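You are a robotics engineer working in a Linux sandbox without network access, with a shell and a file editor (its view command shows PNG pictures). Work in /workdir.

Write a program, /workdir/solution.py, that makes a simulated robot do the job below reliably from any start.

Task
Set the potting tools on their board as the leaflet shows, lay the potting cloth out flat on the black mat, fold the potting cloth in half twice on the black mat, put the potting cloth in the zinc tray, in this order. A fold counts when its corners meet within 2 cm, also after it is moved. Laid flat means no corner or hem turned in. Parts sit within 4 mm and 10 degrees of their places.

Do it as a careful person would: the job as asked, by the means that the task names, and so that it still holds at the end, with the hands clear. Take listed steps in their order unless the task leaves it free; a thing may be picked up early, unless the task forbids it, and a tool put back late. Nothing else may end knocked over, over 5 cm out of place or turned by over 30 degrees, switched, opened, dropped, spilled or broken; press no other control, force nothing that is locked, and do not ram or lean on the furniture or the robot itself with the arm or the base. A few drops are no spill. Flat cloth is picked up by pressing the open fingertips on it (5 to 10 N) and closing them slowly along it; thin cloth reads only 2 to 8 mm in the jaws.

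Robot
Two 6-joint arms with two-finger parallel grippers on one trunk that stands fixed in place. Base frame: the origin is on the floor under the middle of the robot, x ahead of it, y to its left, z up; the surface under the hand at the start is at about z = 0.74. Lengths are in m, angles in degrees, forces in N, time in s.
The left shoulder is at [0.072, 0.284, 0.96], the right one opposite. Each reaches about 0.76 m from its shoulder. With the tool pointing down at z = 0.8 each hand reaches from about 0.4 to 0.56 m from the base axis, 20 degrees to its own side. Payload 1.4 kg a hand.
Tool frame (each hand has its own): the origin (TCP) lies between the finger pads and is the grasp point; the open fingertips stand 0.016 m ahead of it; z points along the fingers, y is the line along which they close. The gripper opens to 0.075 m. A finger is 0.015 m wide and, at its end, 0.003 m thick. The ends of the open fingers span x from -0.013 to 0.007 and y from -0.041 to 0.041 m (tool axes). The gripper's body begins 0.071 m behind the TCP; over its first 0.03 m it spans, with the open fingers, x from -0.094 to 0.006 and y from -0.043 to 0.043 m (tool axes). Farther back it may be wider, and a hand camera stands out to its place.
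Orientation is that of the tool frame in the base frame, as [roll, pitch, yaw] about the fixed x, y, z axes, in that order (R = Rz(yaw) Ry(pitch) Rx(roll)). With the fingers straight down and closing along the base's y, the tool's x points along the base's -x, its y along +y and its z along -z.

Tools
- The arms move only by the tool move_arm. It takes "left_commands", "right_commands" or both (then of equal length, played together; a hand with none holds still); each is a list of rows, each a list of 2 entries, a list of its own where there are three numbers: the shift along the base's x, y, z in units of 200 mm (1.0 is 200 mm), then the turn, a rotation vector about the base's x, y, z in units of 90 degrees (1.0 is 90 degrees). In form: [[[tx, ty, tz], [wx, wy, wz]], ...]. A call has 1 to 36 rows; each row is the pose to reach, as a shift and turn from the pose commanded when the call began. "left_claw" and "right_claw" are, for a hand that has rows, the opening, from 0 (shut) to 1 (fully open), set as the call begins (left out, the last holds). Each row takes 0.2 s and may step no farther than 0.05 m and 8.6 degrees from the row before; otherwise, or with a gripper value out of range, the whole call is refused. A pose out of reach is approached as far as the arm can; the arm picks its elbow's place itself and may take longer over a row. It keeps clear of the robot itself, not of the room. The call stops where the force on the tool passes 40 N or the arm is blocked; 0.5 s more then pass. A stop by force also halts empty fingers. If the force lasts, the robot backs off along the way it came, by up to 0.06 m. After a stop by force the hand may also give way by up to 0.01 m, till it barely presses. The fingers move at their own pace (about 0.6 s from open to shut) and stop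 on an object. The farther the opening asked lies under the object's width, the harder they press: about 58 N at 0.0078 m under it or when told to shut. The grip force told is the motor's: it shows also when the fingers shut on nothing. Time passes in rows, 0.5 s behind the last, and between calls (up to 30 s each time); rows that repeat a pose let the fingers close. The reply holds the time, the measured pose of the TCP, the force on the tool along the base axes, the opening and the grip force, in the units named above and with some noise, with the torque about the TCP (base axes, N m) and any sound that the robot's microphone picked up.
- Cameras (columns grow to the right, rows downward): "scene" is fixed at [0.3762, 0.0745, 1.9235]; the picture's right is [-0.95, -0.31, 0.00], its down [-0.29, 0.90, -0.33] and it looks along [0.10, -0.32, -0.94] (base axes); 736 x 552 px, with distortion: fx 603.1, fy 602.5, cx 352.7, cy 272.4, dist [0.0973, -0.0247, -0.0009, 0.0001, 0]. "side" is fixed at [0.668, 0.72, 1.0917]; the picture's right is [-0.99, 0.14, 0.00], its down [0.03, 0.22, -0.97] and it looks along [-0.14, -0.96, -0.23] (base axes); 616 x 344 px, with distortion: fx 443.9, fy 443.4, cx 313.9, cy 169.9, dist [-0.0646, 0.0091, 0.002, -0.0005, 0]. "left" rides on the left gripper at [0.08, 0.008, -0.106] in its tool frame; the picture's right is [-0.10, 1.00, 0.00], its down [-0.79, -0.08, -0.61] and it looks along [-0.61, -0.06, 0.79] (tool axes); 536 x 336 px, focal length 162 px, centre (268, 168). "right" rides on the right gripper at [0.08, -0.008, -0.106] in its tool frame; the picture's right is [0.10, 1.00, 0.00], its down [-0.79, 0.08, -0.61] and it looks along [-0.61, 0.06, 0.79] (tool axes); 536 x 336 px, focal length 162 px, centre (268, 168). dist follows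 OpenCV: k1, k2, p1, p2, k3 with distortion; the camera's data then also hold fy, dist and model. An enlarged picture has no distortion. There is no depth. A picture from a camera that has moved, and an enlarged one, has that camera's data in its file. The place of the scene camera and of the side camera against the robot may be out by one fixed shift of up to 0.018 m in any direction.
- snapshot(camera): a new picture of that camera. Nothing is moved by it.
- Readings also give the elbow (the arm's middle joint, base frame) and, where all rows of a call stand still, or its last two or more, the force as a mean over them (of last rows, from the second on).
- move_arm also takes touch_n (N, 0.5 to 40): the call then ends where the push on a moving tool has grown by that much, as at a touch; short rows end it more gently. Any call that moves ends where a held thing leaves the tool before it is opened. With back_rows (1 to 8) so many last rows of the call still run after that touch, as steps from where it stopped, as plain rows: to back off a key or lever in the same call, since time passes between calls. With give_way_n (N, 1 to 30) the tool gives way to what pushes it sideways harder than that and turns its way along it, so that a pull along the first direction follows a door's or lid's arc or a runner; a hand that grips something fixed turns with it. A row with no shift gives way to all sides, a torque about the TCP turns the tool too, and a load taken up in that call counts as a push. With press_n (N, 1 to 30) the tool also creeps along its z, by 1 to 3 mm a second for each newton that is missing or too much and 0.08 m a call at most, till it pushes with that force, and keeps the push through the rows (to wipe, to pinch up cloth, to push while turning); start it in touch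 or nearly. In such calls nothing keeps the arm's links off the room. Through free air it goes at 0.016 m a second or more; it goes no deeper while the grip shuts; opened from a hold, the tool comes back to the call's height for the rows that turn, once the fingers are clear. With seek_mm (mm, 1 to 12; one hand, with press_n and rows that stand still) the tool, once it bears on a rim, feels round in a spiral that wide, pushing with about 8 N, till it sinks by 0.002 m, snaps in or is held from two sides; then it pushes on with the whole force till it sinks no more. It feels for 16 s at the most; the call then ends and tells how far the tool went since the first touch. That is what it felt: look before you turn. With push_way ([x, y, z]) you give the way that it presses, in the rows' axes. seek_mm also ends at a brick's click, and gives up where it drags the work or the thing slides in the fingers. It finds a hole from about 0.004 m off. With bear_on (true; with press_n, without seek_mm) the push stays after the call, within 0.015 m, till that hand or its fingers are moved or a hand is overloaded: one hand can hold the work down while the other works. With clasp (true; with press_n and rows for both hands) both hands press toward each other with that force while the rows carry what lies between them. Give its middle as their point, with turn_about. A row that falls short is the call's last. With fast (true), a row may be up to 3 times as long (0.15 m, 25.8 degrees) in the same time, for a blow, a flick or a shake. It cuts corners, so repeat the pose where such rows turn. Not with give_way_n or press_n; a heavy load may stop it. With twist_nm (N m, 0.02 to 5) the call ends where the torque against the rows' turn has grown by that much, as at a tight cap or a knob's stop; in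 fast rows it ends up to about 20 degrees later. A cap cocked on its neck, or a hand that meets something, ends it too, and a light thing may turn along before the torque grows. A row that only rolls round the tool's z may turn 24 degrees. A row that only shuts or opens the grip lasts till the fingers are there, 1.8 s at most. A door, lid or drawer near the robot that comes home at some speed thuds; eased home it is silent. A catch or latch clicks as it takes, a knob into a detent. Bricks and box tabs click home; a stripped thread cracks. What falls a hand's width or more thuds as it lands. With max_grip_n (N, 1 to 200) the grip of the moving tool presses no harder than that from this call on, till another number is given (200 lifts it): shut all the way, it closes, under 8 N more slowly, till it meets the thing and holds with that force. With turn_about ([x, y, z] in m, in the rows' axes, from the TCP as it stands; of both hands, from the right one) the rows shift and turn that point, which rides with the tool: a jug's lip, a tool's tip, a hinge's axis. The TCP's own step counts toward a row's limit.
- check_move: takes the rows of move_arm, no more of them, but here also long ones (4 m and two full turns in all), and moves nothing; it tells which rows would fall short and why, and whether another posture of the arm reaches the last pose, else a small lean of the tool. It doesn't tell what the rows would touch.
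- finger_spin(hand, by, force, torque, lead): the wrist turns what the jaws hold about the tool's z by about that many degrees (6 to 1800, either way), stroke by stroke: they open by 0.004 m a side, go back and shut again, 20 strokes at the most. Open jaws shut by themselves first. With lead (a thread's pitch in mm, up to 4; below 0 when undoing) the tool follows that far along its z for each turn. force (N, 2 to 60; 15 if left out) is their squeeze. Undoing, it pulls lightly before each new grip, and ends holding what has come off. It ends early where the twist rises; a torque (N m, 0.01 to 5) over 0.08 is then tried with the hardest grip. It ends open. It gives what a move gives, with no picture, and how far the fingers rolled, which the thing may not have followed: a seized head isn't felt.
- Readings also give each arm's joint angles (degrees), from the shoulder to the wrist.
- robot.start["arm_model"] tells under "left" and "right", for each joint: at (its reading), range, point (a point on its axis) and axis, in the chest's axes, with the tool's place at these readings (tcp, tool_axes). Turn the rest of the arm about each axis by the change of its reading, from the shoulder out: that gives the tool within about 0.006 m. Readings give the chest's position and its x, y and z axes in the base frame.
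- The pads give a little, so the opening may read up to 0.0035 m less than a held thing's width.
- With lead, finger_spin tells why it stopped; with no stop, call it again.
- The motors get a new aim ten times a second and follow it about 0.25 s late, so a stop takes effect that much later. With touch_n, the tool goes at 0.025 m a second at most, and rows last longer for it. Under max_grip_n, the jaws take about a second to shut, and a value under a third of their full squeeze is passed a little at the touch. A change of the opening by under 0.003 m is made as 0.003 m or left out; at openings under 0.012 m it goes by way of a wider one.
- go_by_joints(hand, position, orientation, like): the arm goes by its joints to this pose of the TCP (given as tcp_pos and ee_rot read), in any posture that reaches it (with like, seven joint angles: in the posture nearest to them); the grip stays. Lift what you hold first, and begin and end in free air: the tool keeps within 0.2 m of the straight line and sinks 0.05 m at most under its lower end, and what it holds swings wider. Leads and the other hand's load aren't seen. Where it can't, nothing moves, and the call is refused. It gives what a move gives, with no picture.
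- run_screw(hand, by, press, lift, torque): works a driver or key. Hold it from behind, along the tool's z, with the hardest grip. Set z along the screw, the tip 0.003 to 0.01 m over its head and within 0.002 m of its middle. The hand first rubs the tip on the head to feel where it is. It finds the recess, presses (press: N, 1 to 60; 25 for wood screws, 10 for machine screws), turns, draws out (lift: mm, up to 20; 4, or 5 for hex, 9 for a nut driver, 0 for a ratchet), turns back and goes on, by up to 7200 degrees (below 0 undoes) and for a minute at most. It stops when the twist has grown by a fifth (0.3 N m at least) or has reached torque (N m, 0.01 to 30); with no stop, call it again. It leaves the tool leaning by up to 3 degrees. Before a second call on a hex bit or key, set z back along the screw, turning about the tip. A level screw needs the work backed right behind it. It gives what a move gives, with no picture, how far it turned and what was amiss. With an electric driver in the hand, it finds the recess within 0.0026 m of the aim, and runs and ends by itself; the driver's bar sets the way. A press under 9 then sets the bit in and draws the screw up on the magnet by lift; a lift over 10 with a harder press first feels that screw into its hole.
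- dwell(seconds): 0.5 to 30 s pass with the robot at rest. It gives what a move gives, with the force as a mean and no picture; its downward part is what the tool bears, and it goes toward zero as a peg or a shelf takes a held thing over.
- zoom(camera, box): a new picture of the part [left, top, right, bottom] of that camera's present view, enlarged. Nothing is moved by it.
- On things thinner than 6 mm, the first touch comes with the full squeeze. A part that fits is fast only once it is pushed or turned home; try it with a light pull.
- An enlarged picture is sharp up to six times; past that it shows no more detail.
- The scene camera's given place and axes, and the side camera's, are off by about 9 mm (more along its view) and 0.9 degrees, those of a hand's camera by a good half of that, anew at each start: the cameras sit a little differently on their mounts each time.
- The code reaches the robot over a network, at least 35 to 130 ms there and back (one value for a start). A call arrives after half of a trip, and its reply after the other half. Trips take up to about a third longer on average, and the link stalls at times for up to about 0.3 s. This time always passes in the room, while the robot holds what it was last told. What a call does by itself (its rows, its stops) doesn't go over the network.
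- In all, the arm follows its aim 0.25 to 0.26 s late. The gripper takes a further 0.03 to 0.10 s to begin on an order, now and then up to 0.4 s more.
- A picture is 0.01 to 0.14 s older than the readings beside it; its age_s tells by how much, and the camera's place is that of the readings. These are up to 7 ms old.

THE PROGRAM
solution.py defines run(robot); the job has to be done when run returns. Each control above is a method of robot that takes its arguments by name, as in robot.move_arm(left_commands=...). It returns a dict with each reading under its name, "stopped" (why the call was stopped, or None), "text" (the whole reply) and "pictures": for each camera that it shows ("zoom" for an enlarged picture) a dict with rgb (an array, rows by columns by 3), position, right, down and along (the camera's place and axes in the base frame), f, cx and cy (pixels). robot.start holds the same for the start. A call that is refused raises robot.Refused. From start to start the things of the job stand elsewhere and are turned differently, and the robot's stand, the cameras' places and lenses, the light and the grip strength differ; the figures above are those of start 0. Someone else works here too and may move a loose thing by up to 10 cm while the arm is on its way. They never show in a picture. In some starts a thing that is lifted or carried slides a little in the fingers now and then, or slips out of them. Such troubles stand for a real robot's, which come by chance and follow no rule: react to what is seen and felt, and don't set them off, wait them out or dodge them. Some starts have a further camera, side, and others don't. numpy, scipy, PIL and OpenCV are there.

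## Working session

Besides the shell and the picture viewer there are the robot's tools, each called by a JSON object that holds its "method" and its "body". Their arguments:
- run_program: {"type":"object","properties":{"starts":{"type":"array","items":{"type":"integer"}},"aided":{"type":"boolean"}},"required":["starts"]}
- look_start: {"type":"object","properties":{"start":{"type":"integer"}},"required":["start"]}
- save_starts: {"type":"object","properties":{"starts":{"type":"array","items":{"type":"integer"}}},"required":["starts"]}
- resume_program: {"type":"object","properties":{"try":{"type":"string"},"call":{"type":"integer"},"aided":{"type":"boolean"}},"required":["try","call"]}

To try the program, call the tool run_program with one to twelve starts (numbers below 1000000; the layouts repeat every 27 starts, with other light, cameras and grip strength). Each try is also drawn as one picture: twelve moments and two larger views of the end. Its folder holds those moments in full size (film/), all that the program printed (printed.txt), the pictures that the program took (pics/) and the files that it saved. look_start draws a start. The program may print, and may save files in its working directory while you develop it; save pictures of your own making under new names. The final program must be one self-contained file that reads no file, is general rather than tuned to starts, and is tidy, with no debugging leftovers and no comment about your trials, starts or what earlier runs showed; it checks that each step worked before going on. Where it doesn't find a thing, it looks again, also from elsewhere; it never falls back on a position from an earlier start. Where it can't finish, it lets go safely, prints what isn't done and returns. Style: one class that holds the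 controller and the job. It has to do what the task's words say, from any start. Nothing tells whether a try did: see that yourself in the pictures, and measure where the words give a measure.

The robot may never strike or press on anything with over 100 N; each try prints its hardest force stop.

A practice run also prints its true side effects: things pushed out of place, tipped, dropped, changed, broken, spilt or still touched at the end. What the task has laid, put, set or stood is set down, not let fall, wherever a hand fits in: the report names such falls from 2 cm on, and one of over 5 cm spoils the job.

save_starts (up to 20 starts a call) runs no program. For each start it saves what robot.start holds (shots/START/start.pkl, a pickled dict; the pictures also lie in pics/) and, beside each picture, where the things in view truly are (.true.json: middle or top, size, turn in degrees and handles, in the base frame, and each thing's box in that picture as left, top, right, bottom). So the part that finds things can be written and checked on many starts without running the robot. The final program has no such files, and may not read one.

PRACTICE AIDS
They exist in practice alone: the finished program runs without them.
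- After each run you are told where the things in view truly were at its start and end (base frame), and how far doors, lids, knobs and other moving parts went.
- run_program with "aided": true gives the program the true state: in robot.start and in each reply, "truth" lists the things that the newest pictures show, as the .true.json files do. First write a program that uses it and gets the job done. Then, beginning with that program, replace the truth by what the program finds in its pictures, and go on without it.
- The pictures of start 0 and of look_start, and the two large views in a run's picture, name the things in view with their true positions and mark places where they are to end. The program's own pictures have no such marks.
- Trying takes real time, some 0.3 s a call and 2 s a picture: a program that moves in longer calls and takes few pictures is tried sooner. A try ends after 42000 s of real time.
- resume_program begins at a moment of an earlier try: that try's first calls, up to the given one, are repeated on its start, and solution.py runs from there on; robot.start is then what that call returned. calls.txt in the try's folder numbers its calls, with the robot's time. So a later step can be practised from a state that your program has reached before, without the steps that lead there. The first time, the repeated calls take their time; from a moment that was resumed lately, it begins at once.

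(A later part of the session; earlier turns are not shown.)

```bash
cd /workdir && cat src/h_plan.py exp/devhead.py exp/ilib.py exp/i1.py exp/clib.py
```

```text
    # ------------------------------------------------------------ keeping clear

    def solids(self, skip=()):
        found = {"platform": [solid(pose(p=PLATFORM[0]), PLATFORM[1])]}
        found["table"] = [solid(pose(p=[0, 0, TABLE_Z - 0.1]), (3, 3, 0.1))]
        found.update(self.furniture(), **self.item_solids(), heap=self.heap)
        return [s for name, parts in found.items() if name not in skip for s in parts]

    def furniture(self):
        F = self.table_frame()
        rim = [solid(self.tray @ pose(p=[*(TRAY_HALF * side), 0]), (*np.where(side, 0.002, TRAY_HALF), TRAY_RIM))
               for side in ((1, 0), (-1, 0), (0, 1), (0, -1))]
        return {"board": [solid(shifted(self.board, -UP * 0.02), (*BOARD_HALF, 0.02))], "tray": rim,
                "leaflet": [solid(F @ pose(turn([0, 0.55, 0]), [0.38, 0.335, 0.1]), (0.06, 0.25, 0.17))],
                "wall": [solid(F @ pose(p=[0.97, 0, 0]), (0.5, 3, 3))]}

    def item_solids(self):
        return {item.name: [solid(self.poses[item.name] @ s.T, s.half, s.radius) for s in item.solids] for item in KIT if item.name in self.poses}

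    def clearance(self, hand, T, q, gap, skip=(), load=None):
        """Least distance of an arm, at true tool poses T with angles q, from the things round it and the other arm."""
        balls = hand_balls(gap) if load is None else np.vstack([hand_balls(gap), load])
        centres, solids = placed(T, balls[:, :3]), self.solids(skip)
        links, link_radii = arm_balls(hand, q)
        least = np.minimum(least_distance(solids, centres, balls[:, 3]), least_distance(solids, links, link_radii))
        if OTHER[hand] not in skip:
            other = OTHER[hand]
            theirs = hand_balls(self.gap(other))[::3]
            others, other_radii = arm_balls(other, self.motor_angles(other))
            others = np.vstack([others, apply(self.where(other), theirs[:, :3]), SHOULDER[other], SHOULDER[other] - 0.06 * UP])
            other_radii = np.r_[other_radii, theirs[:, 3] + 0.01, 0.06, 0.06]
            mine, radii = np.concatenate([centres[:, ::3], links], 1), np.r_[balls[::3, 3] + 0.01, link_radii]
            for centre, radius in zip(others, other_radii):
                least = np.minimum(least, (np.linalg.norm(mine - centre, axis=2) - radii).min(1) - radius)
        foot = solid(pose(p=SHOULDER[hand] - 0.05 * UP), (0, 0, 0.1), 0.055)
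        return np.minimum(least, least_distance([foot], centres, balls[:, 3]))

    def pose_quality(self, hand, T, gap, skip=(), load=None):
        """Joint slack and clearance for true tool poses; poses out of reach get no clearance."""
        q, slack = self.angles_for(hand, T)
        room, ok = np.full(len(T), -1.0), slack > 0.02
        if ok.any():
            room[ok] = self.clearance(hand, T[ok], q[ok], gap, skip, load)
        return slack, room

    def way_to(self, hand, goal, gap=0.0, load=None, skip=()):
        """Joint path to these motor angles, by way of a raised posture where the direct way is not clear."""
        start, width = self.motor_angles(hand), max(gap, self.gap(hand))

        def room(route):
            q = np.concatenate([np.linspace(a, b, int(np.abs(b - a).max() / 0.04) + 2) for a, b in zip(route, route[1:])])
            T = np.array([true_pose(hand, self.errors[hand], x, 0.0) for x in q])
            clear = self.clearance(hand, T, q, width, skip, load)
            from_start, to_goal = (np.linalg.norm(T[:, :3, 3] - T[i, :3, 3], axis=1) for i in (0, -1))
            wanted = np.minimum(0.03, np.minimum(clear[0] - 0.004 + 0.1 * from_start, clear[-1] - 0.004 + 0.1 * to_goal))
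            return (clear - wanted).min()

        def raised(q, by):
            return np.clip(q - by * np.array([0, 1.0, 0.2, -0.8, 0, 0]), JOINT_LOW + 0.05, JOINT_HIGH - 0.05)

        def folded(q):
            return np.r_[q[0], PARKED[1:4] - [0.25, 0, 0.25], PARKED[4], q[5]]

        routes = [[start, goal]] + [[start, raised((start + goal) / 2, by), goal] for by in (0.2, 0.45)]
        routes += [[start, raised(start, by), raised(goal, by), goal] for by in (0.2, 0.45)]
        routes += [[start, raised(start, 0.25), folded(start), folded(goal), raised(goal, 0.25), goal]]
        route = next((r for r in routes if room(r) >= 0), None) or max(routes, key=room)
        return [q for a, b in zip(route, route[1:]) for q in self.swing(hand, b, a)]

    def travel(self, hand, T, gap=None, load=None, skip=(), **options):
        """Takes an arm clear of everything to a tool pose, setting its opening on the way."""
        path = self.way_to(hand, self.angles_for(hand, T)[0], gap or 0.0, load, skip)
        return self.play({hand: path}, None if gap is None else {hand: gap}, free=True, **options)

    def park(self, hands=HANDS):
        """Folds arms out to their sides, clear of the table and of the scene camera's view."""
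        hands = [h for h in hands if np.abs(self.motor_angles(h) - PARKED).max() > 0.1]
        if hands:
            self.play({h: self.way_to(h, PARKED) if self.mat is not None else self.swing(h, PARKED) for h in hands}, free=True)

    def arms_apart(self, poses, gap=0.01):
        """Least distance between the two arms at these tool poses (n x 4 x 4 for each)."""
        balls, sets = hand_balls(gap)[::2], []
        for h in HANDS:
            links, radii = arm_balls(h, self.angles_for(h, poses[h])[0])
            sets.append(np.concatenate([placed(poses[h], balls[:, :3]), links], 1))
        radii, (a, b) = np.r_[balls[:, 3] + 0.004, radii], sets
        squares = (a ** 2).sum(2)[:, :, None] + (b ** 2).sum(2)[:, None] - 2 * a @ b.transpose(0, 2, 1)
        return (np.sqrt(np.maximum(squares, 0)) - radii[:, None] - radii).min((1, 2))

    def tip(self, hand):
        return apply(self.where(hand), FINGERTIP)

    def plan_carry(self, hand, points, start, wishes, strict=0.7, gap=0.01):
        """Tool poses, near the wished axes, that lead the fingertips from a start pose through points; and their cost."""
        last = self.angles_for(hand, start)[0][None]
        body = hand_balls(gap)
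        body = body[body[:, 2] < -0.005]
        totals, layers = np.zeros(1), []
        for p, wish in zip(points, wishes):
            T = tip_poses(np.concatenate([wish @ NEAR_TURNS, turn([0, 0, heading(p - SHOULDER[hand])]) @ STANCES]), p)
            q, slack = self.angles_for(hand, T)
            cost = strict * (1 - T[:, :3, 1] @ wish[:, 1]) + 0.7 * (1 - T[:, :3, 2] @ wish[:, 2]) + 3 * np.maximum(0.2 - slack, 0)
            best = np.argsort(cost + 100 * (slack < 0.04))[:min(250, (slack >= 0.04).sum())]
            if not len(best):
                return None, math.inf
            T, q = T[best], q[best]
            room = self.clearance(hand, T, q, gap, skip=("table", OTHER[hand]))
            room = np.minimum(room, (placed(T, body[:, :3])[..., 2] - body[:, 3]).min(1) - MAT_Z + 0.018)
            cost = cost[best] + 60 * np.maximum(0.028 - room, 0) + 50 * (room < 0.008)
            steps = totals + 3 * (((q[:, None] - last) * [1, 1, 1, 1, 1, 0.6]) ** 2).sum(2)
            layers.append((T, steps.argmin(1)))
            totals, last = steps.min(1) + cost, q
        k, poses = totals.argmin(), []
        for T, back in layers[::-1]:
            poses.insert(0, T[k])
            k = back[k]
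        return poses, float(totals.min())

    def follow(self, plans, step=0.03, **options):
        """Leads one or both hands through their poses in step with each other."""
        last, paths = {h: self.where(h) for h in plans}, {h: [] for h in plans}
        for goals in zip(*plans.values()):
            goals = dict(zip(plans, goals))
            count = max(len(self.line(h, goals[h], step, last[h])) for h in plans)
            for h in plans:
                between = [blend(last[h], goals[h], (i + 1) / count) for i in range(count)]
                tips = np.linspace(apply(last[h], FINGERTIP), apply(goals[h], FINGERTIP), count + 1)[1:]
                paths[h] += list(self.angles_for(h, tip_poses(np.array(between)[:, :3, :3], tips))[0])
            last = goals
        return self.play(paths, **{"free": True, **options})

    def plan_routes(self, starts, routes, axes=None, strict=0.7):
        """Plans the fingertips' polylines from start poses; axes are the wished tool axes at their corners."""
        plans, total = {}, 0.0
        points, at = waypoints([[apply(starts[h], FINGERTIP), *routes[h]] for h in routes], 0.06)
        for h, p in zip(routes, points):
            marks = [pose(R) for R in [starts[h][:3, :3], *(axes[h] if axes else [starts[h][:3, :3]] * len(routes[h]))]]
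            wishes = [blend(marks[math.ceil(s) - 1], marks[math.ceil(s)], s - math.ceil(s) + 1)[:3, :3] for s in at]
            plans[h], cost = self.plan_carry(h, p, starts[h], wishes, strict)
            total += cost
        if len(plans) == 2 and total < 50:
            total += 50 * (self.arms_apart({h: np.array(plans[h]) for h in HANDS}).min() < 0.01)
        return plans, total

    def carry(self, routes, axes=None, step=0.03, strict=0.7, **options):
        """Leads the fingertips of one or both hands along polylines; returns False if there is no clear way."""
        plans, cost = self.plan_routes({h: self.where(h) for h in routes}, routes, axes, strict)
        if cost < 50:
            self.follow(plans, step, **options)
        return cost < 50


import pickle, time, glob, os
from PIL import Image
np.set_printoptions(precision=3, suppress=True, linewidth=200)
LOG = open('dev.txt', 'w')
def log(*a):
    print(*a, file=LOG); LOG.flush()
def slim(cam):
    return {k: v for k, v in vars(cam).items() if k not in ('image', 'tones', 'maps')}
def things(r):
    return {t['name']: t for t in r['truth']}
class Counted:
    def __init__(s, robot):
        s._r = robot; s.start = robot.start; s.Refused = robot.Refused; s.n = 0; s.real = {}; s.truth = {t['name']: t for t in robot.start.get('truth', [])}
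    def __getattr__(s, k):
        f = getattr(s._r, k)
        def g(**a):
            s.n += 1
            t0 = time.time(); r = f(**a); key = k + ('P' if 'press_n' in a else ''); s.real[key] = s.real.get(key, 0) + time.time() - t0
            if r.get('truth'): s.truth.update({t['name']: t for t in r['truth']})
            if r.get('stopped'): log('   [stop]', s.n, r['stopped'][:70])
            return r
        return g
def ck_key(r): return 'ck_%.1f_%.3f_%.3f' % (r['clock'], r['left_tcp_pos'][0], r['right_tcp_pos'][1])
def checkpoint(j, name=''):
    j.reading = j.robot.dwell(seconds=0.5)
    d = {k: v for k, v in vars(j).items() if k not in ('robot', 'reading', 'sightings')}
    d['_n'] = j.robot.n; d['_pos'] = (j.reading['clock'], j.reading['left_tcp_pos'], j.reading['right_tcp_pos'])
    pickle.dump(d, open('ck_%d.pkl' % j.robot.n, 'wb')); log('CHECKPOINT', name, 'call', j.robot.n, 'clock', j.reading['clock'])
def restore(robot):
    r = robot.start; best = None
    for f in sorted(glob.glob('/workdir/runs/*/ck_*.pkl'))[::-1][:400]:
        d = pickle.load(open(f, 'rb')); c, l, rr = d['_pos']
        e = abs(c - r['clock']) * .01 + norm(np.subtract(l, r['left_tcp_pos'])) + norm(np.subtract(rr, r['right_tcp_pos']))
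        if best is None or e < best[0]: best = (e, d, f)
        if e < 3e-4: break
    log('restored', best[2], best[0])
    j = PottingJob.__new__(PottingJob); vars(j).update(best[1]); j.robot = Counted(robot); j.robot.n = j._n; j.reading = r
    j.aim_lost=dict.fromkeys(HANDS,True)
    return j
def ortho_view(cam, T, half, res):
    xs = np.arange(-half, half, res) + res / 2
    X, Y = np.meshgrid(xs, xs[::-1]); return sample(cam.rgb, project(cam, apply(T, np.stack([X, Y, 0 * X], -1))))
def box_round(cam, P, margin=8):
    u = project(cam, P); lo = u.min(0) - margin; hi = u.max(0) + margin; h, w = cam.rgb.shape[:2]
    return [max(0, lo[0]), max(0, lo[1]), min(w, hi[0]), min(h, hi[1])]
FRAMES = []
def frame(im, label=''):
    im = np.ascontiguousarray(im); cv2.putText(im, str(label), (4, 16), 0, .55, (255, 255, 0), 1)
    Image.fromarray(im).save('f_%03d.png' % len(FRAMES)); FRAMES.append(label)
NAMES={'air blower':'air blower','squeeze bottle':'squeeze bottle','twine spool':'twine spool','powder tub':'sealed powder tub','white fork':'white mini fork','purple dibber':'purple mini dibber','blue brush':'blue mini brush','yellow rake':'yellow mini rake','red spade':'red mini spade'}
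def true_item(it,t):
    x=t[NAMES[it.name]];T=flat_pose(*x['centre'],math.radians(x['yaw']))
    return shifted(T,[0,0,it.rest-x['size'][2]/2]) if it.upright else flat_pose(*x['centre'][:2],x['foot_top_z'][0]+.009,math.radians(x['yaw']))@pose(p=[.039-x['size'][0]/2,0,0])
def dev_miss(j,it,P):
    t=getattr(j.robot,'truth',{})
    if P is None or NAMES[it.name] not in t: return ''
    T=true_item(it,t);return 'err %s %.0f tilt %s'%(np.round((P-T)[:3,3]*1e3).astype(int),math.degrees(wrap(heading(P[:,0])-heading(T[:,0]))),t[NAMES[it.name]].get('tilt'))
def dev_seat(j,it):
    t=getattr(j.robot,'truth',{})
    if 'tool board' not in t or NAMES[it.name] not in t: return ''
    b=t['tool board'];M=inverse(flat_pose(*b['centre'][:2],BOARD_Z,math.radians(b['yaw']))@it.seat)@true_item(it,t)
    return 'TRUE %s %.0f tilt %s'%(np.round(M[:3,3]*1e3,1),math.degrees(heading(M[:,0])),t[NAMES[it.name]].get('tilt'))
def dev_move(m): return '%s %s cost %.1f lean %.0f h %.3f to %s'%(m.hand,'seat' if m.final else 'relay',m.cost,math.degrees(math.asin(-m.grasp[2,0])),max(T[2,3] for T in m.way),m.target[:2,3].round(2))
PICS=[]
def dev_pic(j,kind,cam,it,P):
    if not getattr(j,'keep',0): return
    d=slim(cam);d['rgb']=cv2.imencode('.png',cam.rgb)[1];d['covered']=np.packbits(cam.covered)
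    pickle.dump(dict(kind=kind,cam=d,item=it.name,P=P,truth=dict(j.robot.truth),board=j.board,poses=dict(j.poses),gains=j.gains,tools={h:j.where(h) for h in HANDS}),open('p_%03d_%s.pkl'%(len(PICS),kind),'wb'));PICS.append(kind)
def run(robot):
    j=PottingJob(Counted(robot));j.keep=1
    j.park(); j.survey(); m=j.calibrate(); log('calib %.1f'%m.max(), 'tips',np.abs(j.tip_miss).max().round(2)); checkpoint(j)
    for it in KIT:
        ok=j.seat_item(it);log('=====',it.name,ok,dev_seat(j,it),'t %.0f'%j.reading['clock'])
        if it is KIT[3]: j.park();checkpoint(j)
    j.park();checkpoint(j);j.picture('scene')
    for it in KIT: log('END',it.name,dev_seat(j,it))
    times(j)
def draw_view(v,truth=None):
    im=np.ascontiguousarray(v.rgb[::-1]);H=im.shape[0]
    def px(p): q=(np.asarray(p)[:2]-v.origin)/PLAN_STEP;return int(q[0]),int(H-1-q[1])
    for c in v.corners:
        col=(0,255,0) if c.own>.5 else (255,128,0) if c.own>.1 else (0,128,255)
        for s in c.sides: cv2.line(im,px(c.tip),px(c.tip+.02*s),col,1)
    if truth is not None:
        for k,p in enumerate(truth): cv2.putText(im,str(k),px(p),0,.5,(0,255,255))
    for p in getattr(v,'marks',[]): cv2.circle(im,px(p),3,(255,0,255),-1)
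    return im[60:-60,60:-60]
def true_corners(j): return np.array(j.robot.truth['potting cloth']['own_corners'])
def top(j,label=''):
    if not hasattr(j,'backdrop'): j.backdrop=None
    v=j.look_at_cloth();t=j.robot.truth['potting cloth'];C=true_corners(j)
    frame(draw_view(v,C),'%s %.2f %.2f'%(label,t['lies_open'],v.share))
    log(label,'corners',np.round(C*1e3).astype(int).tolist(),t['lies_open'],t['top_z'],'t %.0f'%j.reading['clock'],'n',j.robot.n)
    return v,C
def side(j,label='',name='side',box=None):
    frame(j.picture(name,box).rgb,label)
    log(label,'corners',np.round(true_corners(j)*1e3).astype(int).tolist(),'tips',j.tip('left'),j.tip('right'),j.gap('left'),j.gap('right'))
def side_zoom(j,label,p,half=.08):
    c=camera_of(j.robot.snapshot(camera='side')['pictures']['side']);side(j,label,'side',box_round(c,box_corners(p,half),0))
def hem_pinch(j,h,tip,u,n,gap=.035,inset=.006,end=.009):
    for k in range(3):
        p=tip+u*(gap/2+end)+n*(inset+.003*k)
        T,c=j.pinch_pose(h,p,heading(u),gap,.1);ok=j.pinch(h,T,gap)
        log(h,'pinch cost %.1f'%c,'lean',round(np.degrees(np.arccos(-T[2,2]))),ok,j.gap(h),(j.pressed-apply(T,FINGERTIP))*1e3,(j.shut-apply(T,FINGERTIP))*1e3,(j.tip(h)-j.shut)*1e3)
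        frame(j.picture(h,[188,90,348,190]).rgb,'lift')
        if ok: return True
        j.work_jaws([h],gap)
def dev_hang(j):
    j.robot.snapshot(camera='left');log('   hang',np.round(true_corners(j)*1e3).astype(int).tolist(),j.tip('left'),j.tip('right'))
def dev_end(j): pass
def tray_things(j):
    T=j.robot.truth;d={}
    for n,t in T.items():
        if 'size' in t and any(k in n for k in ('bottle','blower','tub','spool')): d[n]=[solid(pose(p=t['centre']),(0,0,t['size'][2]/2),t['size'][0]/2)]
        elif 'mini' in n: d[n]=[solid(flat_pose(*t['centre'],math.radians(t['yaw'])),np.array(t['size'])/2)]
    return d
def keep_view(j,v,k):
    pickle.dump(dict(origin=v.origin,tones=v.tones.astype(np.float16),unk=v.unk,rgb=v.rgb,truth=j.robot.truth['potting cloth']),open('v_%s.pkl'%k,'wb'))
def times(j): log('real',{k:round(v) for k,v in j.robot.real.items()},'cpu %.0f'%time.process_time())
def near_view(j,p,label,half=.07):
    v=j.look_at_cloth('scene',np.asarray(p)[:2],half);frame(cv2.resize(v.rgb[::-1],None,fx=2,fy=2),label);return v
def nearest_hand(j,p,along,gap):
    o={h:j.pinch_pose(h,p[:2],along,gap) for h in HANDS};h=min(o,key=lambda h:o[h][1]+norm(p[:2]-SHOULDER[h][:2]));return h,o[h][0],o[h][1]
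def misfit(j):
    C=true_corners(j);d={(a,b):round(norm(C[a]-C[b])*1e3) for a,b in itertools.combinations(range(4),2)};return {k:v for k,v in d.items() if v<90}
def sidepic(j,label,p,half=.2):
    if 'side' in j.gains:
        c=camera_of(j.robot.snapshot(camera='side')['pictures']['side']);frame(cv2.resize(j.picture('side',box_round(c,box_corners(p,half),0)).rgb,None,fx=.8,fy=.8),label)
def crease_fold(j,pts,along,L,ends,way,gap=.035,drag=.04,swing=0):
    axes={}
    for h,p in pts.items():
        T,c=j.pinch_pose(h,p,along,gap,.05);log(h,'cost',c);j.travel(h,shifted(T,.06*UP),gap,still=0)
        ok=j.pinch(h,T,gap);axes[h]=T[:3,:3]
        if not ok: return
    j.carry({h:[np.r_[p,MAT_Z+L+.035]] for h,p in pts.items()},free=False)
    mid=np.r_[np.mean(list(pts.values()),0),MAT_Z+L/2];sidepic(j,'hang',mid);dev_hang(j)
    R=turn([0,0,swing])
    log('lay',j.carry({h:j.lay_route(ends[h],way,L,drag) for h in pts},{h:[R@axes[h]]*5 for h in pts},free=False));sidepic(j,'laid',mid);dev_hang(j)
    j.let_go(list(pts),gap);j.park();v,C=top(j,'fold');log(misfit(j));sidepic(j,'free',mid)
    return v,C
```

```bash
cd /workdir && cat src/b_vision.py
```

```text
# ---------------------------------------------------------------- colours and outlines

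TABLE_GREEN = np.array([105.0, 128.0, 110.0])
# Ranges of log(red / green), log(blue / green) and log(green), with the softness of the first two.
COLOURS = {
    "table": ((-0.32, -0.09), (-0.30, -0.04), (3.6, 9.0), 0.06),
    "mat": ((-0.05, 0.13), (-0.06, 0.16), (3.3, 4.72), 0.05),
    "zinc": ((-0.04, 0.12), (-0.08, 0.12), (4.55, 9.0), 0.05),
    "white": ((-0.07, 0.14), (-0.15, 0.10), (5.05, 9.0), 0.05),
    "pale": ((-0.10, 0.18), (-0.22, 0.12), (4.6, 9.0), 0.06),
    "grey": ((-0.10, 0.18), (-0.22, 0.14), (3.7, 9.0), 0.06),
    "wood": ((0.17, 0.48), (-0.45, -0.09), (3.6, 5.15), 0.06),
    "red": ((0.65, 2.2), (-0.42, 0.20), (2.6, 5.1), 0.15),
    "orange": ((0.40, 1.3), (-2.2, -0.55), (3.0, 9.0), 0.15),
    "yellow": ((-0.10, 0.36), (-2.5, -0.55), (3.6, 9.0), 0.12),
    "green": ((-2.0, -0.33), (-1.6, -0.28), (2.8, 9.0), 0.1),
    "blue": ((-1.4, -0.25), (0.25, 1.1), (3.2, 9.0), 0.15),
    "purple": ((0.22, 0.9), (0.42, 1.4), (3.0, 9.0), 0.15),
    "tan": ((0.11, 0.42), (-0.75, -0.24), (3.0, 9.0), 0.06),
    "black": ((-0.18, 0.25), (-0.25, 0.25), (0.0, 4.3), 0.1),
    "cloth": ((0.03, 0.55), (-0.55, -0.10), (3.7, 9.0), 0.05),
}


def colour_gain(rgb):
    """Per-channel gain that brings the table's green to its usual value, or None where too little table shows."""
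    f = cv2.blur(rgb.astype(np.float32), (3, 3))
    red, green, blue = f.transpose(2, 0, 1)
    table = (green > 1.1 * red) & (green > 1.03 * blue) & (green > 50) & (blue > 0.72 * green) & (red > 0.65 * green)
    return TABLE_GREEN / np.median(f[table], 0) if table.mean() > 0.01 else None


def develop(cam, gain):
    """Adds the balanced picture and its logarithmic colour coordinates to a camera."""
    raw = cv2.GaussianBlur(cam.rgb.astype(np.float32), (0, 0), 0.6)
    burnt = np.clip((raw.max(2, keepdims=True) - 235) / 20, 0, 1) * (raw.min(2, keepdims=True) > 225)
    cam.image = (raw * (gain * (1 - burnt) + gain.mean() * burnt)).astype(np.float32)
    logs = np.log(cam.image + 8)
    cam.tones = np.dstack([logs[..., 0] - logs[..., 1], logs[..., 2] - logs[..., 1], logs[..., 1]])
    cam.maps = {}
    return cam


def likeness(cam, colour):
    """How much each pixel has this colour (0 to 1); several colours may be joined by '+'."""
    if colour not in cam.maps:
        if "+" in colour:
            cam.maps[colour] = np.max([likeness(cam, c) for c in colour.split("+")], 0)
        else:
            *ranges, soft = COLOURS[colour]
            inside = [np.minimum(cam.tones[..., i] - low, high - cam.tones[..., i]) / s
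                      for i, ((low, high), s) in enumerate(zip(ranges, (soft, soft, 0.25)))]
            cam.maps[colour] = np.clip(np.min(inside, 0) + 0.5, 0, 1).astype(np.float32)
    return cam.maps[colour]


def box_outline(middle, half, step, corner=0.0015):
    """Points on a level rectangle's sides with their outward normals."""
    points, normals = [], []
    for axis, sign in itertools.product((0, 1), (1, -1)):
        reach = half[1 - axis] - corner
        along = np.linspace(-reach, reach, max(2, int(2 * reach / step) + 1))
        p, n = np.zeros((len(along), 3)), np.zeros((len(along), 3))
        p[:, axis], p[:, 1 - axis], n[:, axis] = sign * half[axis], along, sign
        points.append(p + [middle[0], middle[1], 0])
        normals.append(n)
    return np.concatenate(points), np.concatenate(normals)


def box_grid(middle, half, step, z=0.0):
    xs, ys = (np.linspace(m - h, m + h, max(1, round(2 * h / step) + 1)) if h else [m] for m, h in zip(middle, half))
    return lift_to(np.array(list(itertools.product(xs, ys))), z)


def edge(points, normals, inside, outside=None, tangents=None):
    """A stretch of outline in a thing's own frame, with the colours on its two sides."""
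    tangents = np.cross(UP, normals) if tangents is None else tangents
    return NS(points=points, normals=normals, tangents=tangents, inside=inside, outside=outside)


def stands_out(inside, outside, inner, outer):
    """How well an outline shows, by its colour's likeness and by the picture's values on its two sides."""
    step = np.linalg.norm((inner - outer) / (inner + outer + 60), axis=-1)
    return inside * (1 - 0.4 * outside) * 1.2 * step / (step + 0.025)


def trace(cam, T, edges, reach, hidden=None):
    """Looks for each outline point within reach pixels across the outline; gives model points, pixels and normals."""
    found, tried = [], 0
    offsets = np.arange(-reach - 3, reach + 3.01, 0.5)
    for e in edges:
        P = apply(T, e.points)
        u = project(cam, P)
        usable = in_view(cam, u, 3) & ((P - cam.T[:3, 3]) @ cam.T[:3, 2] > 0.02)
        if hidden is not None:
            usable &= sample(hidden, u[None])[0] == 0
        if not usable.any():
            continue
        P, u = P[usable], u[usable]
        tried += len(P)
        t = project(cam, P + 5e-4 * e.tangents[usable] @ T[:3, :3].T) - u
        m = np.stack([t[:, 1], -t[:, 0]], 1) / (np.linalg.norm(t, axis=1, keepdims=True) + 1e-9)
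        m *= np.where(((project(cam, P + 5e-4 * e.normals[usable] @ T[:3, :3].T) - u) * m).sum(1) < 0, -1, 1)[:, None]
        line = u[:, None] + offsets[None, :, None] * m[:, None]

        def sides(colour):
            mean = ndimage.uniform_filter1d(sample(likeness(cam, colour), line), 4, axis=1)
            return mean[:, 2:-9], mean[:, 10:-1]

        profile = sample(cam.image, line)
        before, after = sides(e.inside)
        if e.outside:
            score = np.minimum(before - after, sides(e.outside)[1] * 1.3)
        else:
            score = stands_out(before, after, profile[:, 2:-9], profile[:, 9:-2])
        score = score * in_view(cam, line[:, 6:-5]) * (1 - 0.25 * np.abs(offsets[6:-5]) / (reach + 3))
        slope = np.linalg.norm(profile[:, 2:] - profile[:, :-2], axis=2)
        rows = np.arange(len(P))[:, None]
        near = np.clip(score.argmax(1)[:, None] + 5 + np.arange(-4, 5), 1, slope.shape[1] - 2)
        peak = near[rows[:, 0], (slope[rows, near] * np.hanning(15)[3:-3]).argmax(1)]
        a, b, c = slope[rows, peak[:, None] + [-1, 0, 1]].T
        offset = offsets[peak + 1] + 0.5 * np.clip(0.5 * (a - c) / np.minimum(a - 2 * b + c, -1e-6), -1, 1)
        good = score.max(1) > 0.35
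        found.append((e.points[usable][good], (u + offset[:, None] * m)[good], m[good]))
    if not found:
        return NS(points=np.zeros((0, 3)), pixels=np.zeros((0, 2)), normals=np.zeros((0, 2)), tried=0)
    points, pixels, normals = (np.concatenate(x) for x in zip(*found))
    return NS(points=points, pixels=pixels, normals=normals, tried=tried)


def fit_outlines(views, spread, reaches, start=None, tolerance=1.0):
    """Fits parameters with a normal prior of this spread; views(v) lists (camera, pose, edges, hidden) to be matched."""
    spread = np.asarray(spread, float)
    v = np.zeros(len(spread)) if start is None else np.asarray(start, float) / spread
    for reach in reaches:
        traces = [trace(cam, T, edges() if callable(edges) else edges, reach, hidden)
                  for cam, T, edges, hidden in views(v * spread)]
        scale = max(reach / 4, 0.5 * tolerance)

        def misses(w):
            return np.concatenate([((project(cam, apply(T, t.points)) - t.pixels) * t.normals).sum(1)
                                   for (cam, T, _, _), t in zip(views(w * spread), traces)])

        for _ in range(4):
            miss = misses(v)
            J = np.stack([(misses(v + 1e-3 * d) - miss) / 1e-3 for d in np.eye(len(v))], 1)
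            weight = 1 / (1 + (miss / scale) ** 2) / (3 * scale) ** 2
            information = (J.T * weight) @ J + np.eye(len(v))
            v = v - np.linalg.solve(information, (J.T * weight) @ miss + v)
    good = np.abs(misses(v)) < tolerance
    return NS(v=v * spread, good=int(good.sum()), share=good.sum() / max(1, sum(t.tried for t in traces)),
              covariance=np.linalg.inv(information) * np.outer(spread, spread))


def nudged(T, v):
    """A pose turned about its own origin by v[:3] and shifted by v[3:], both along the outer axes."""
    return pose(turn(v[:3]) @ T[:3, :3], T[:3, 3] + v[3:6])


def slid(T, v):
    return nudged(T, np.array([0, 0, v[2], v[0], v[1], 0]))


def pattern_scores(cam, pattern, poses):
    """How well a pattern of (points, colour, weight) shows at each of the poses (n x 4 x 4)."""
    total = np.zeros(len(poses))
    for points, colour, weight in pattern:
        image = likeness(cam, colour)
        for i in range(0, len(poses), 8000):
            T = poses[i:i + 8000]
            P = points @ T[:, :3, :3].transpose(0, 2, 1) + T[:, None, :3, 3]
            total[i:i + 8000] += weight * sample(image, project(cam, P)).mean(1)
    return total


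def level_poses(places, yaws, base=None):
    """Every place with every heading, as n x 4 x 4 poses; base turns the thing first."""
    R = Rotation.from_rotvec(np.outer(yaws, UP)).as_matrix()
    T = np.tile(np.eye(4), (len(places), len(yaws), 1, 1))
    T[..., :3, :3] = R if base is None else R @ base
    T[..., :3, 3] = np.asarray(places)[:, None]
    return T.reshape(-1, 4, 4)


def best_match(cam, pattern, poses, step, yaw_step, keep=6):
    """The pose where a pattern shows best, refined round the best candidates, and its score."""
    scores = pattern_scores(cam, pattern, poses)
    best = poses[np.argsort(-scores)[:keep]]
    for _ in range(3):
        step, yaw_step = step / 2, yaw_step / 2
        moves = [np.array(m) * [step, step, yaw_step] for m in itertools.product((0, -1, 1), repeat=3)]
        trials = np.array([[slid(T, m) for m in moves] for T in best])
        scores = pattern_scores(cam, pattern, trials.reshape(-1, 4, 4)).reshape(len(best), -1)
        best = trials[np.arange(len(best)), scores.argmax(1)]
    return best[scores.max(1).argmax()], float(scores.max())


def places_of_colour(cam, colour, z, step, beside=None):
    """Grid places on the level z, over the table's part of the room, where the colour shows, if need be beside another."""
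    grid, image = box_grid((0.45, 0.0), (0.5, 1.05), step, z), likeness(cam, colour)
    if beside:
        image = image * (cv2.blur(likeness(cam, beside), (19, 19)) > 0.3)
    return grid[sample(image, project(cam, grid)[None])[0] > 0.4]


# ---------------------------------------------------------------- mat, board, tray and leaflet

TABLE_Z, MAT_Z, TRAY_Z, BOARD_Z = 0.74, 0.742, 0.7445, 0.7608
MAT_HALF = np.array([0.225, 0.225])
TRAY_HALF, TRAY_RIM = np.array([0.16, 0.145]), 0.012
BOARD_HALF, BOARD_THICK = np.array([0.092, 0.175]), 0.02
TAGS = {"white": 0.01, "purple": -0.03, "blue": -0.07, "yellow": -0.11, "red": -0.15}
TAG_X, TAG_HALF = 0.0415, np.array([0.032, 0.008])

MAT_EDGES = [edge(*box_outline((0, 0), MAT_HALF, 0.008), "mat", "table")]
TAG_EDGES = [edge(*box_outline((TAG_X, y), TAG_HALF, 0.003), colour, "wood") for colour, y in TAGS.items()]
MAT_PATTERN = [(box_outline((0, 0), MAT_HALF - 0.02, 0.03)[0], "mat", 1.0),
               (box_outline((0, 0), MAT_HALF - 0.02, 0.03)[0], "table", -2.0),
               (box_outline((0, 0), MAT_HALF + 0.02, 0.03)[0], "table", 1.5)]
BOARD_PATTERN = [(box_grid((TAG_X, y), (0.024, 0), 0.016), colour, 0.16) for colour, y in TAGS.items()] + [
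    (box_outline((0, 0), BOARD_HALF - 0.008, 0.03)[0], "wood", 0.6),
    (box_outline((0, 0), BOARD_HALF + 0.014, 0.03)[0], "table+mat", 0.5)]
TRAY_PATTERN = [(box_outline((0, 0), TRAY_HALF - 0.012, 0.025)[0], "zinc", 1.0),
                (box_outline((0, 0), TRAY_HALF - 0.012, 0.025)[0], "table", -1.0),
                (box_outline((0, 0), TRAY_HALF + 0.012, 0.025)[0], "zinc", -0.5),
                (box_outline((0, 0), TRAY_HALF + 0.012, 0.025)[0], "table+mat", 1.0)]


def board_edges(cam, board):
    """The tags, and those of the board's top edges that this camera sees against the table."""
    points, normals = box_outline((0, 0), BOARD_HALF, 0.004)
    far = ((apply(inverse(board), cam.T[:3, 3]) - points) * normals).sum(1) < 0
    return TAG_EDGES + [edge(points[far], normals[far], "wood", "table+mat")]


def find_mat(cam):
    places = box_grid((0.45, 0.0), (0.24, 0.51), 0.03, MAT_Z)
    return best_match(cam, MAT_PATTERN, level_poses(places, np.radians(np.arange(0, 90, 7.5))), 0.03, 0.13)


def find_board(cam):
    """The board is sought with one of its tags on that tag's colour."""
    poses = [level_poses(places_of_colour(cam, colour, BOARD_Z, 0.01, beside), np.radians(np.arange(0, 360, 6)))
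             @ pose(p=[-TAG_X, -TAGS[colour], 0]) for colour, beside in (("blue", None), ("purple", None), ("red", None), ("white", "wood"))]
    poses = np.concatenate(poses)
    return best_match(cam, BOARD_PATTERN, poses, 0.012, 0.1, 12) if len(poses) else (None, 0.0)


def find_tray(cam, known=None):
    """The tray's pose and score; of its two like headings, the one nearer to a known pose's."""
    places = box_grid(*(((0.45, 0.0), (0.39, 0.9)) if known is None else (known[:2, 3], (0.16, 0.16))), 0.02, TRAY_Z + 0.008)
    yaws = np.radians(np.arange(-90, 90, 9)) + (0 if known is None else heading(known[:, 0]))
    T, score = best_match(cam, TRAY_PATTERN, level_poses(places, yaws), 0.02, 0.16, 12)
    return shifted(T, [0, 0, -0.008]), score
```

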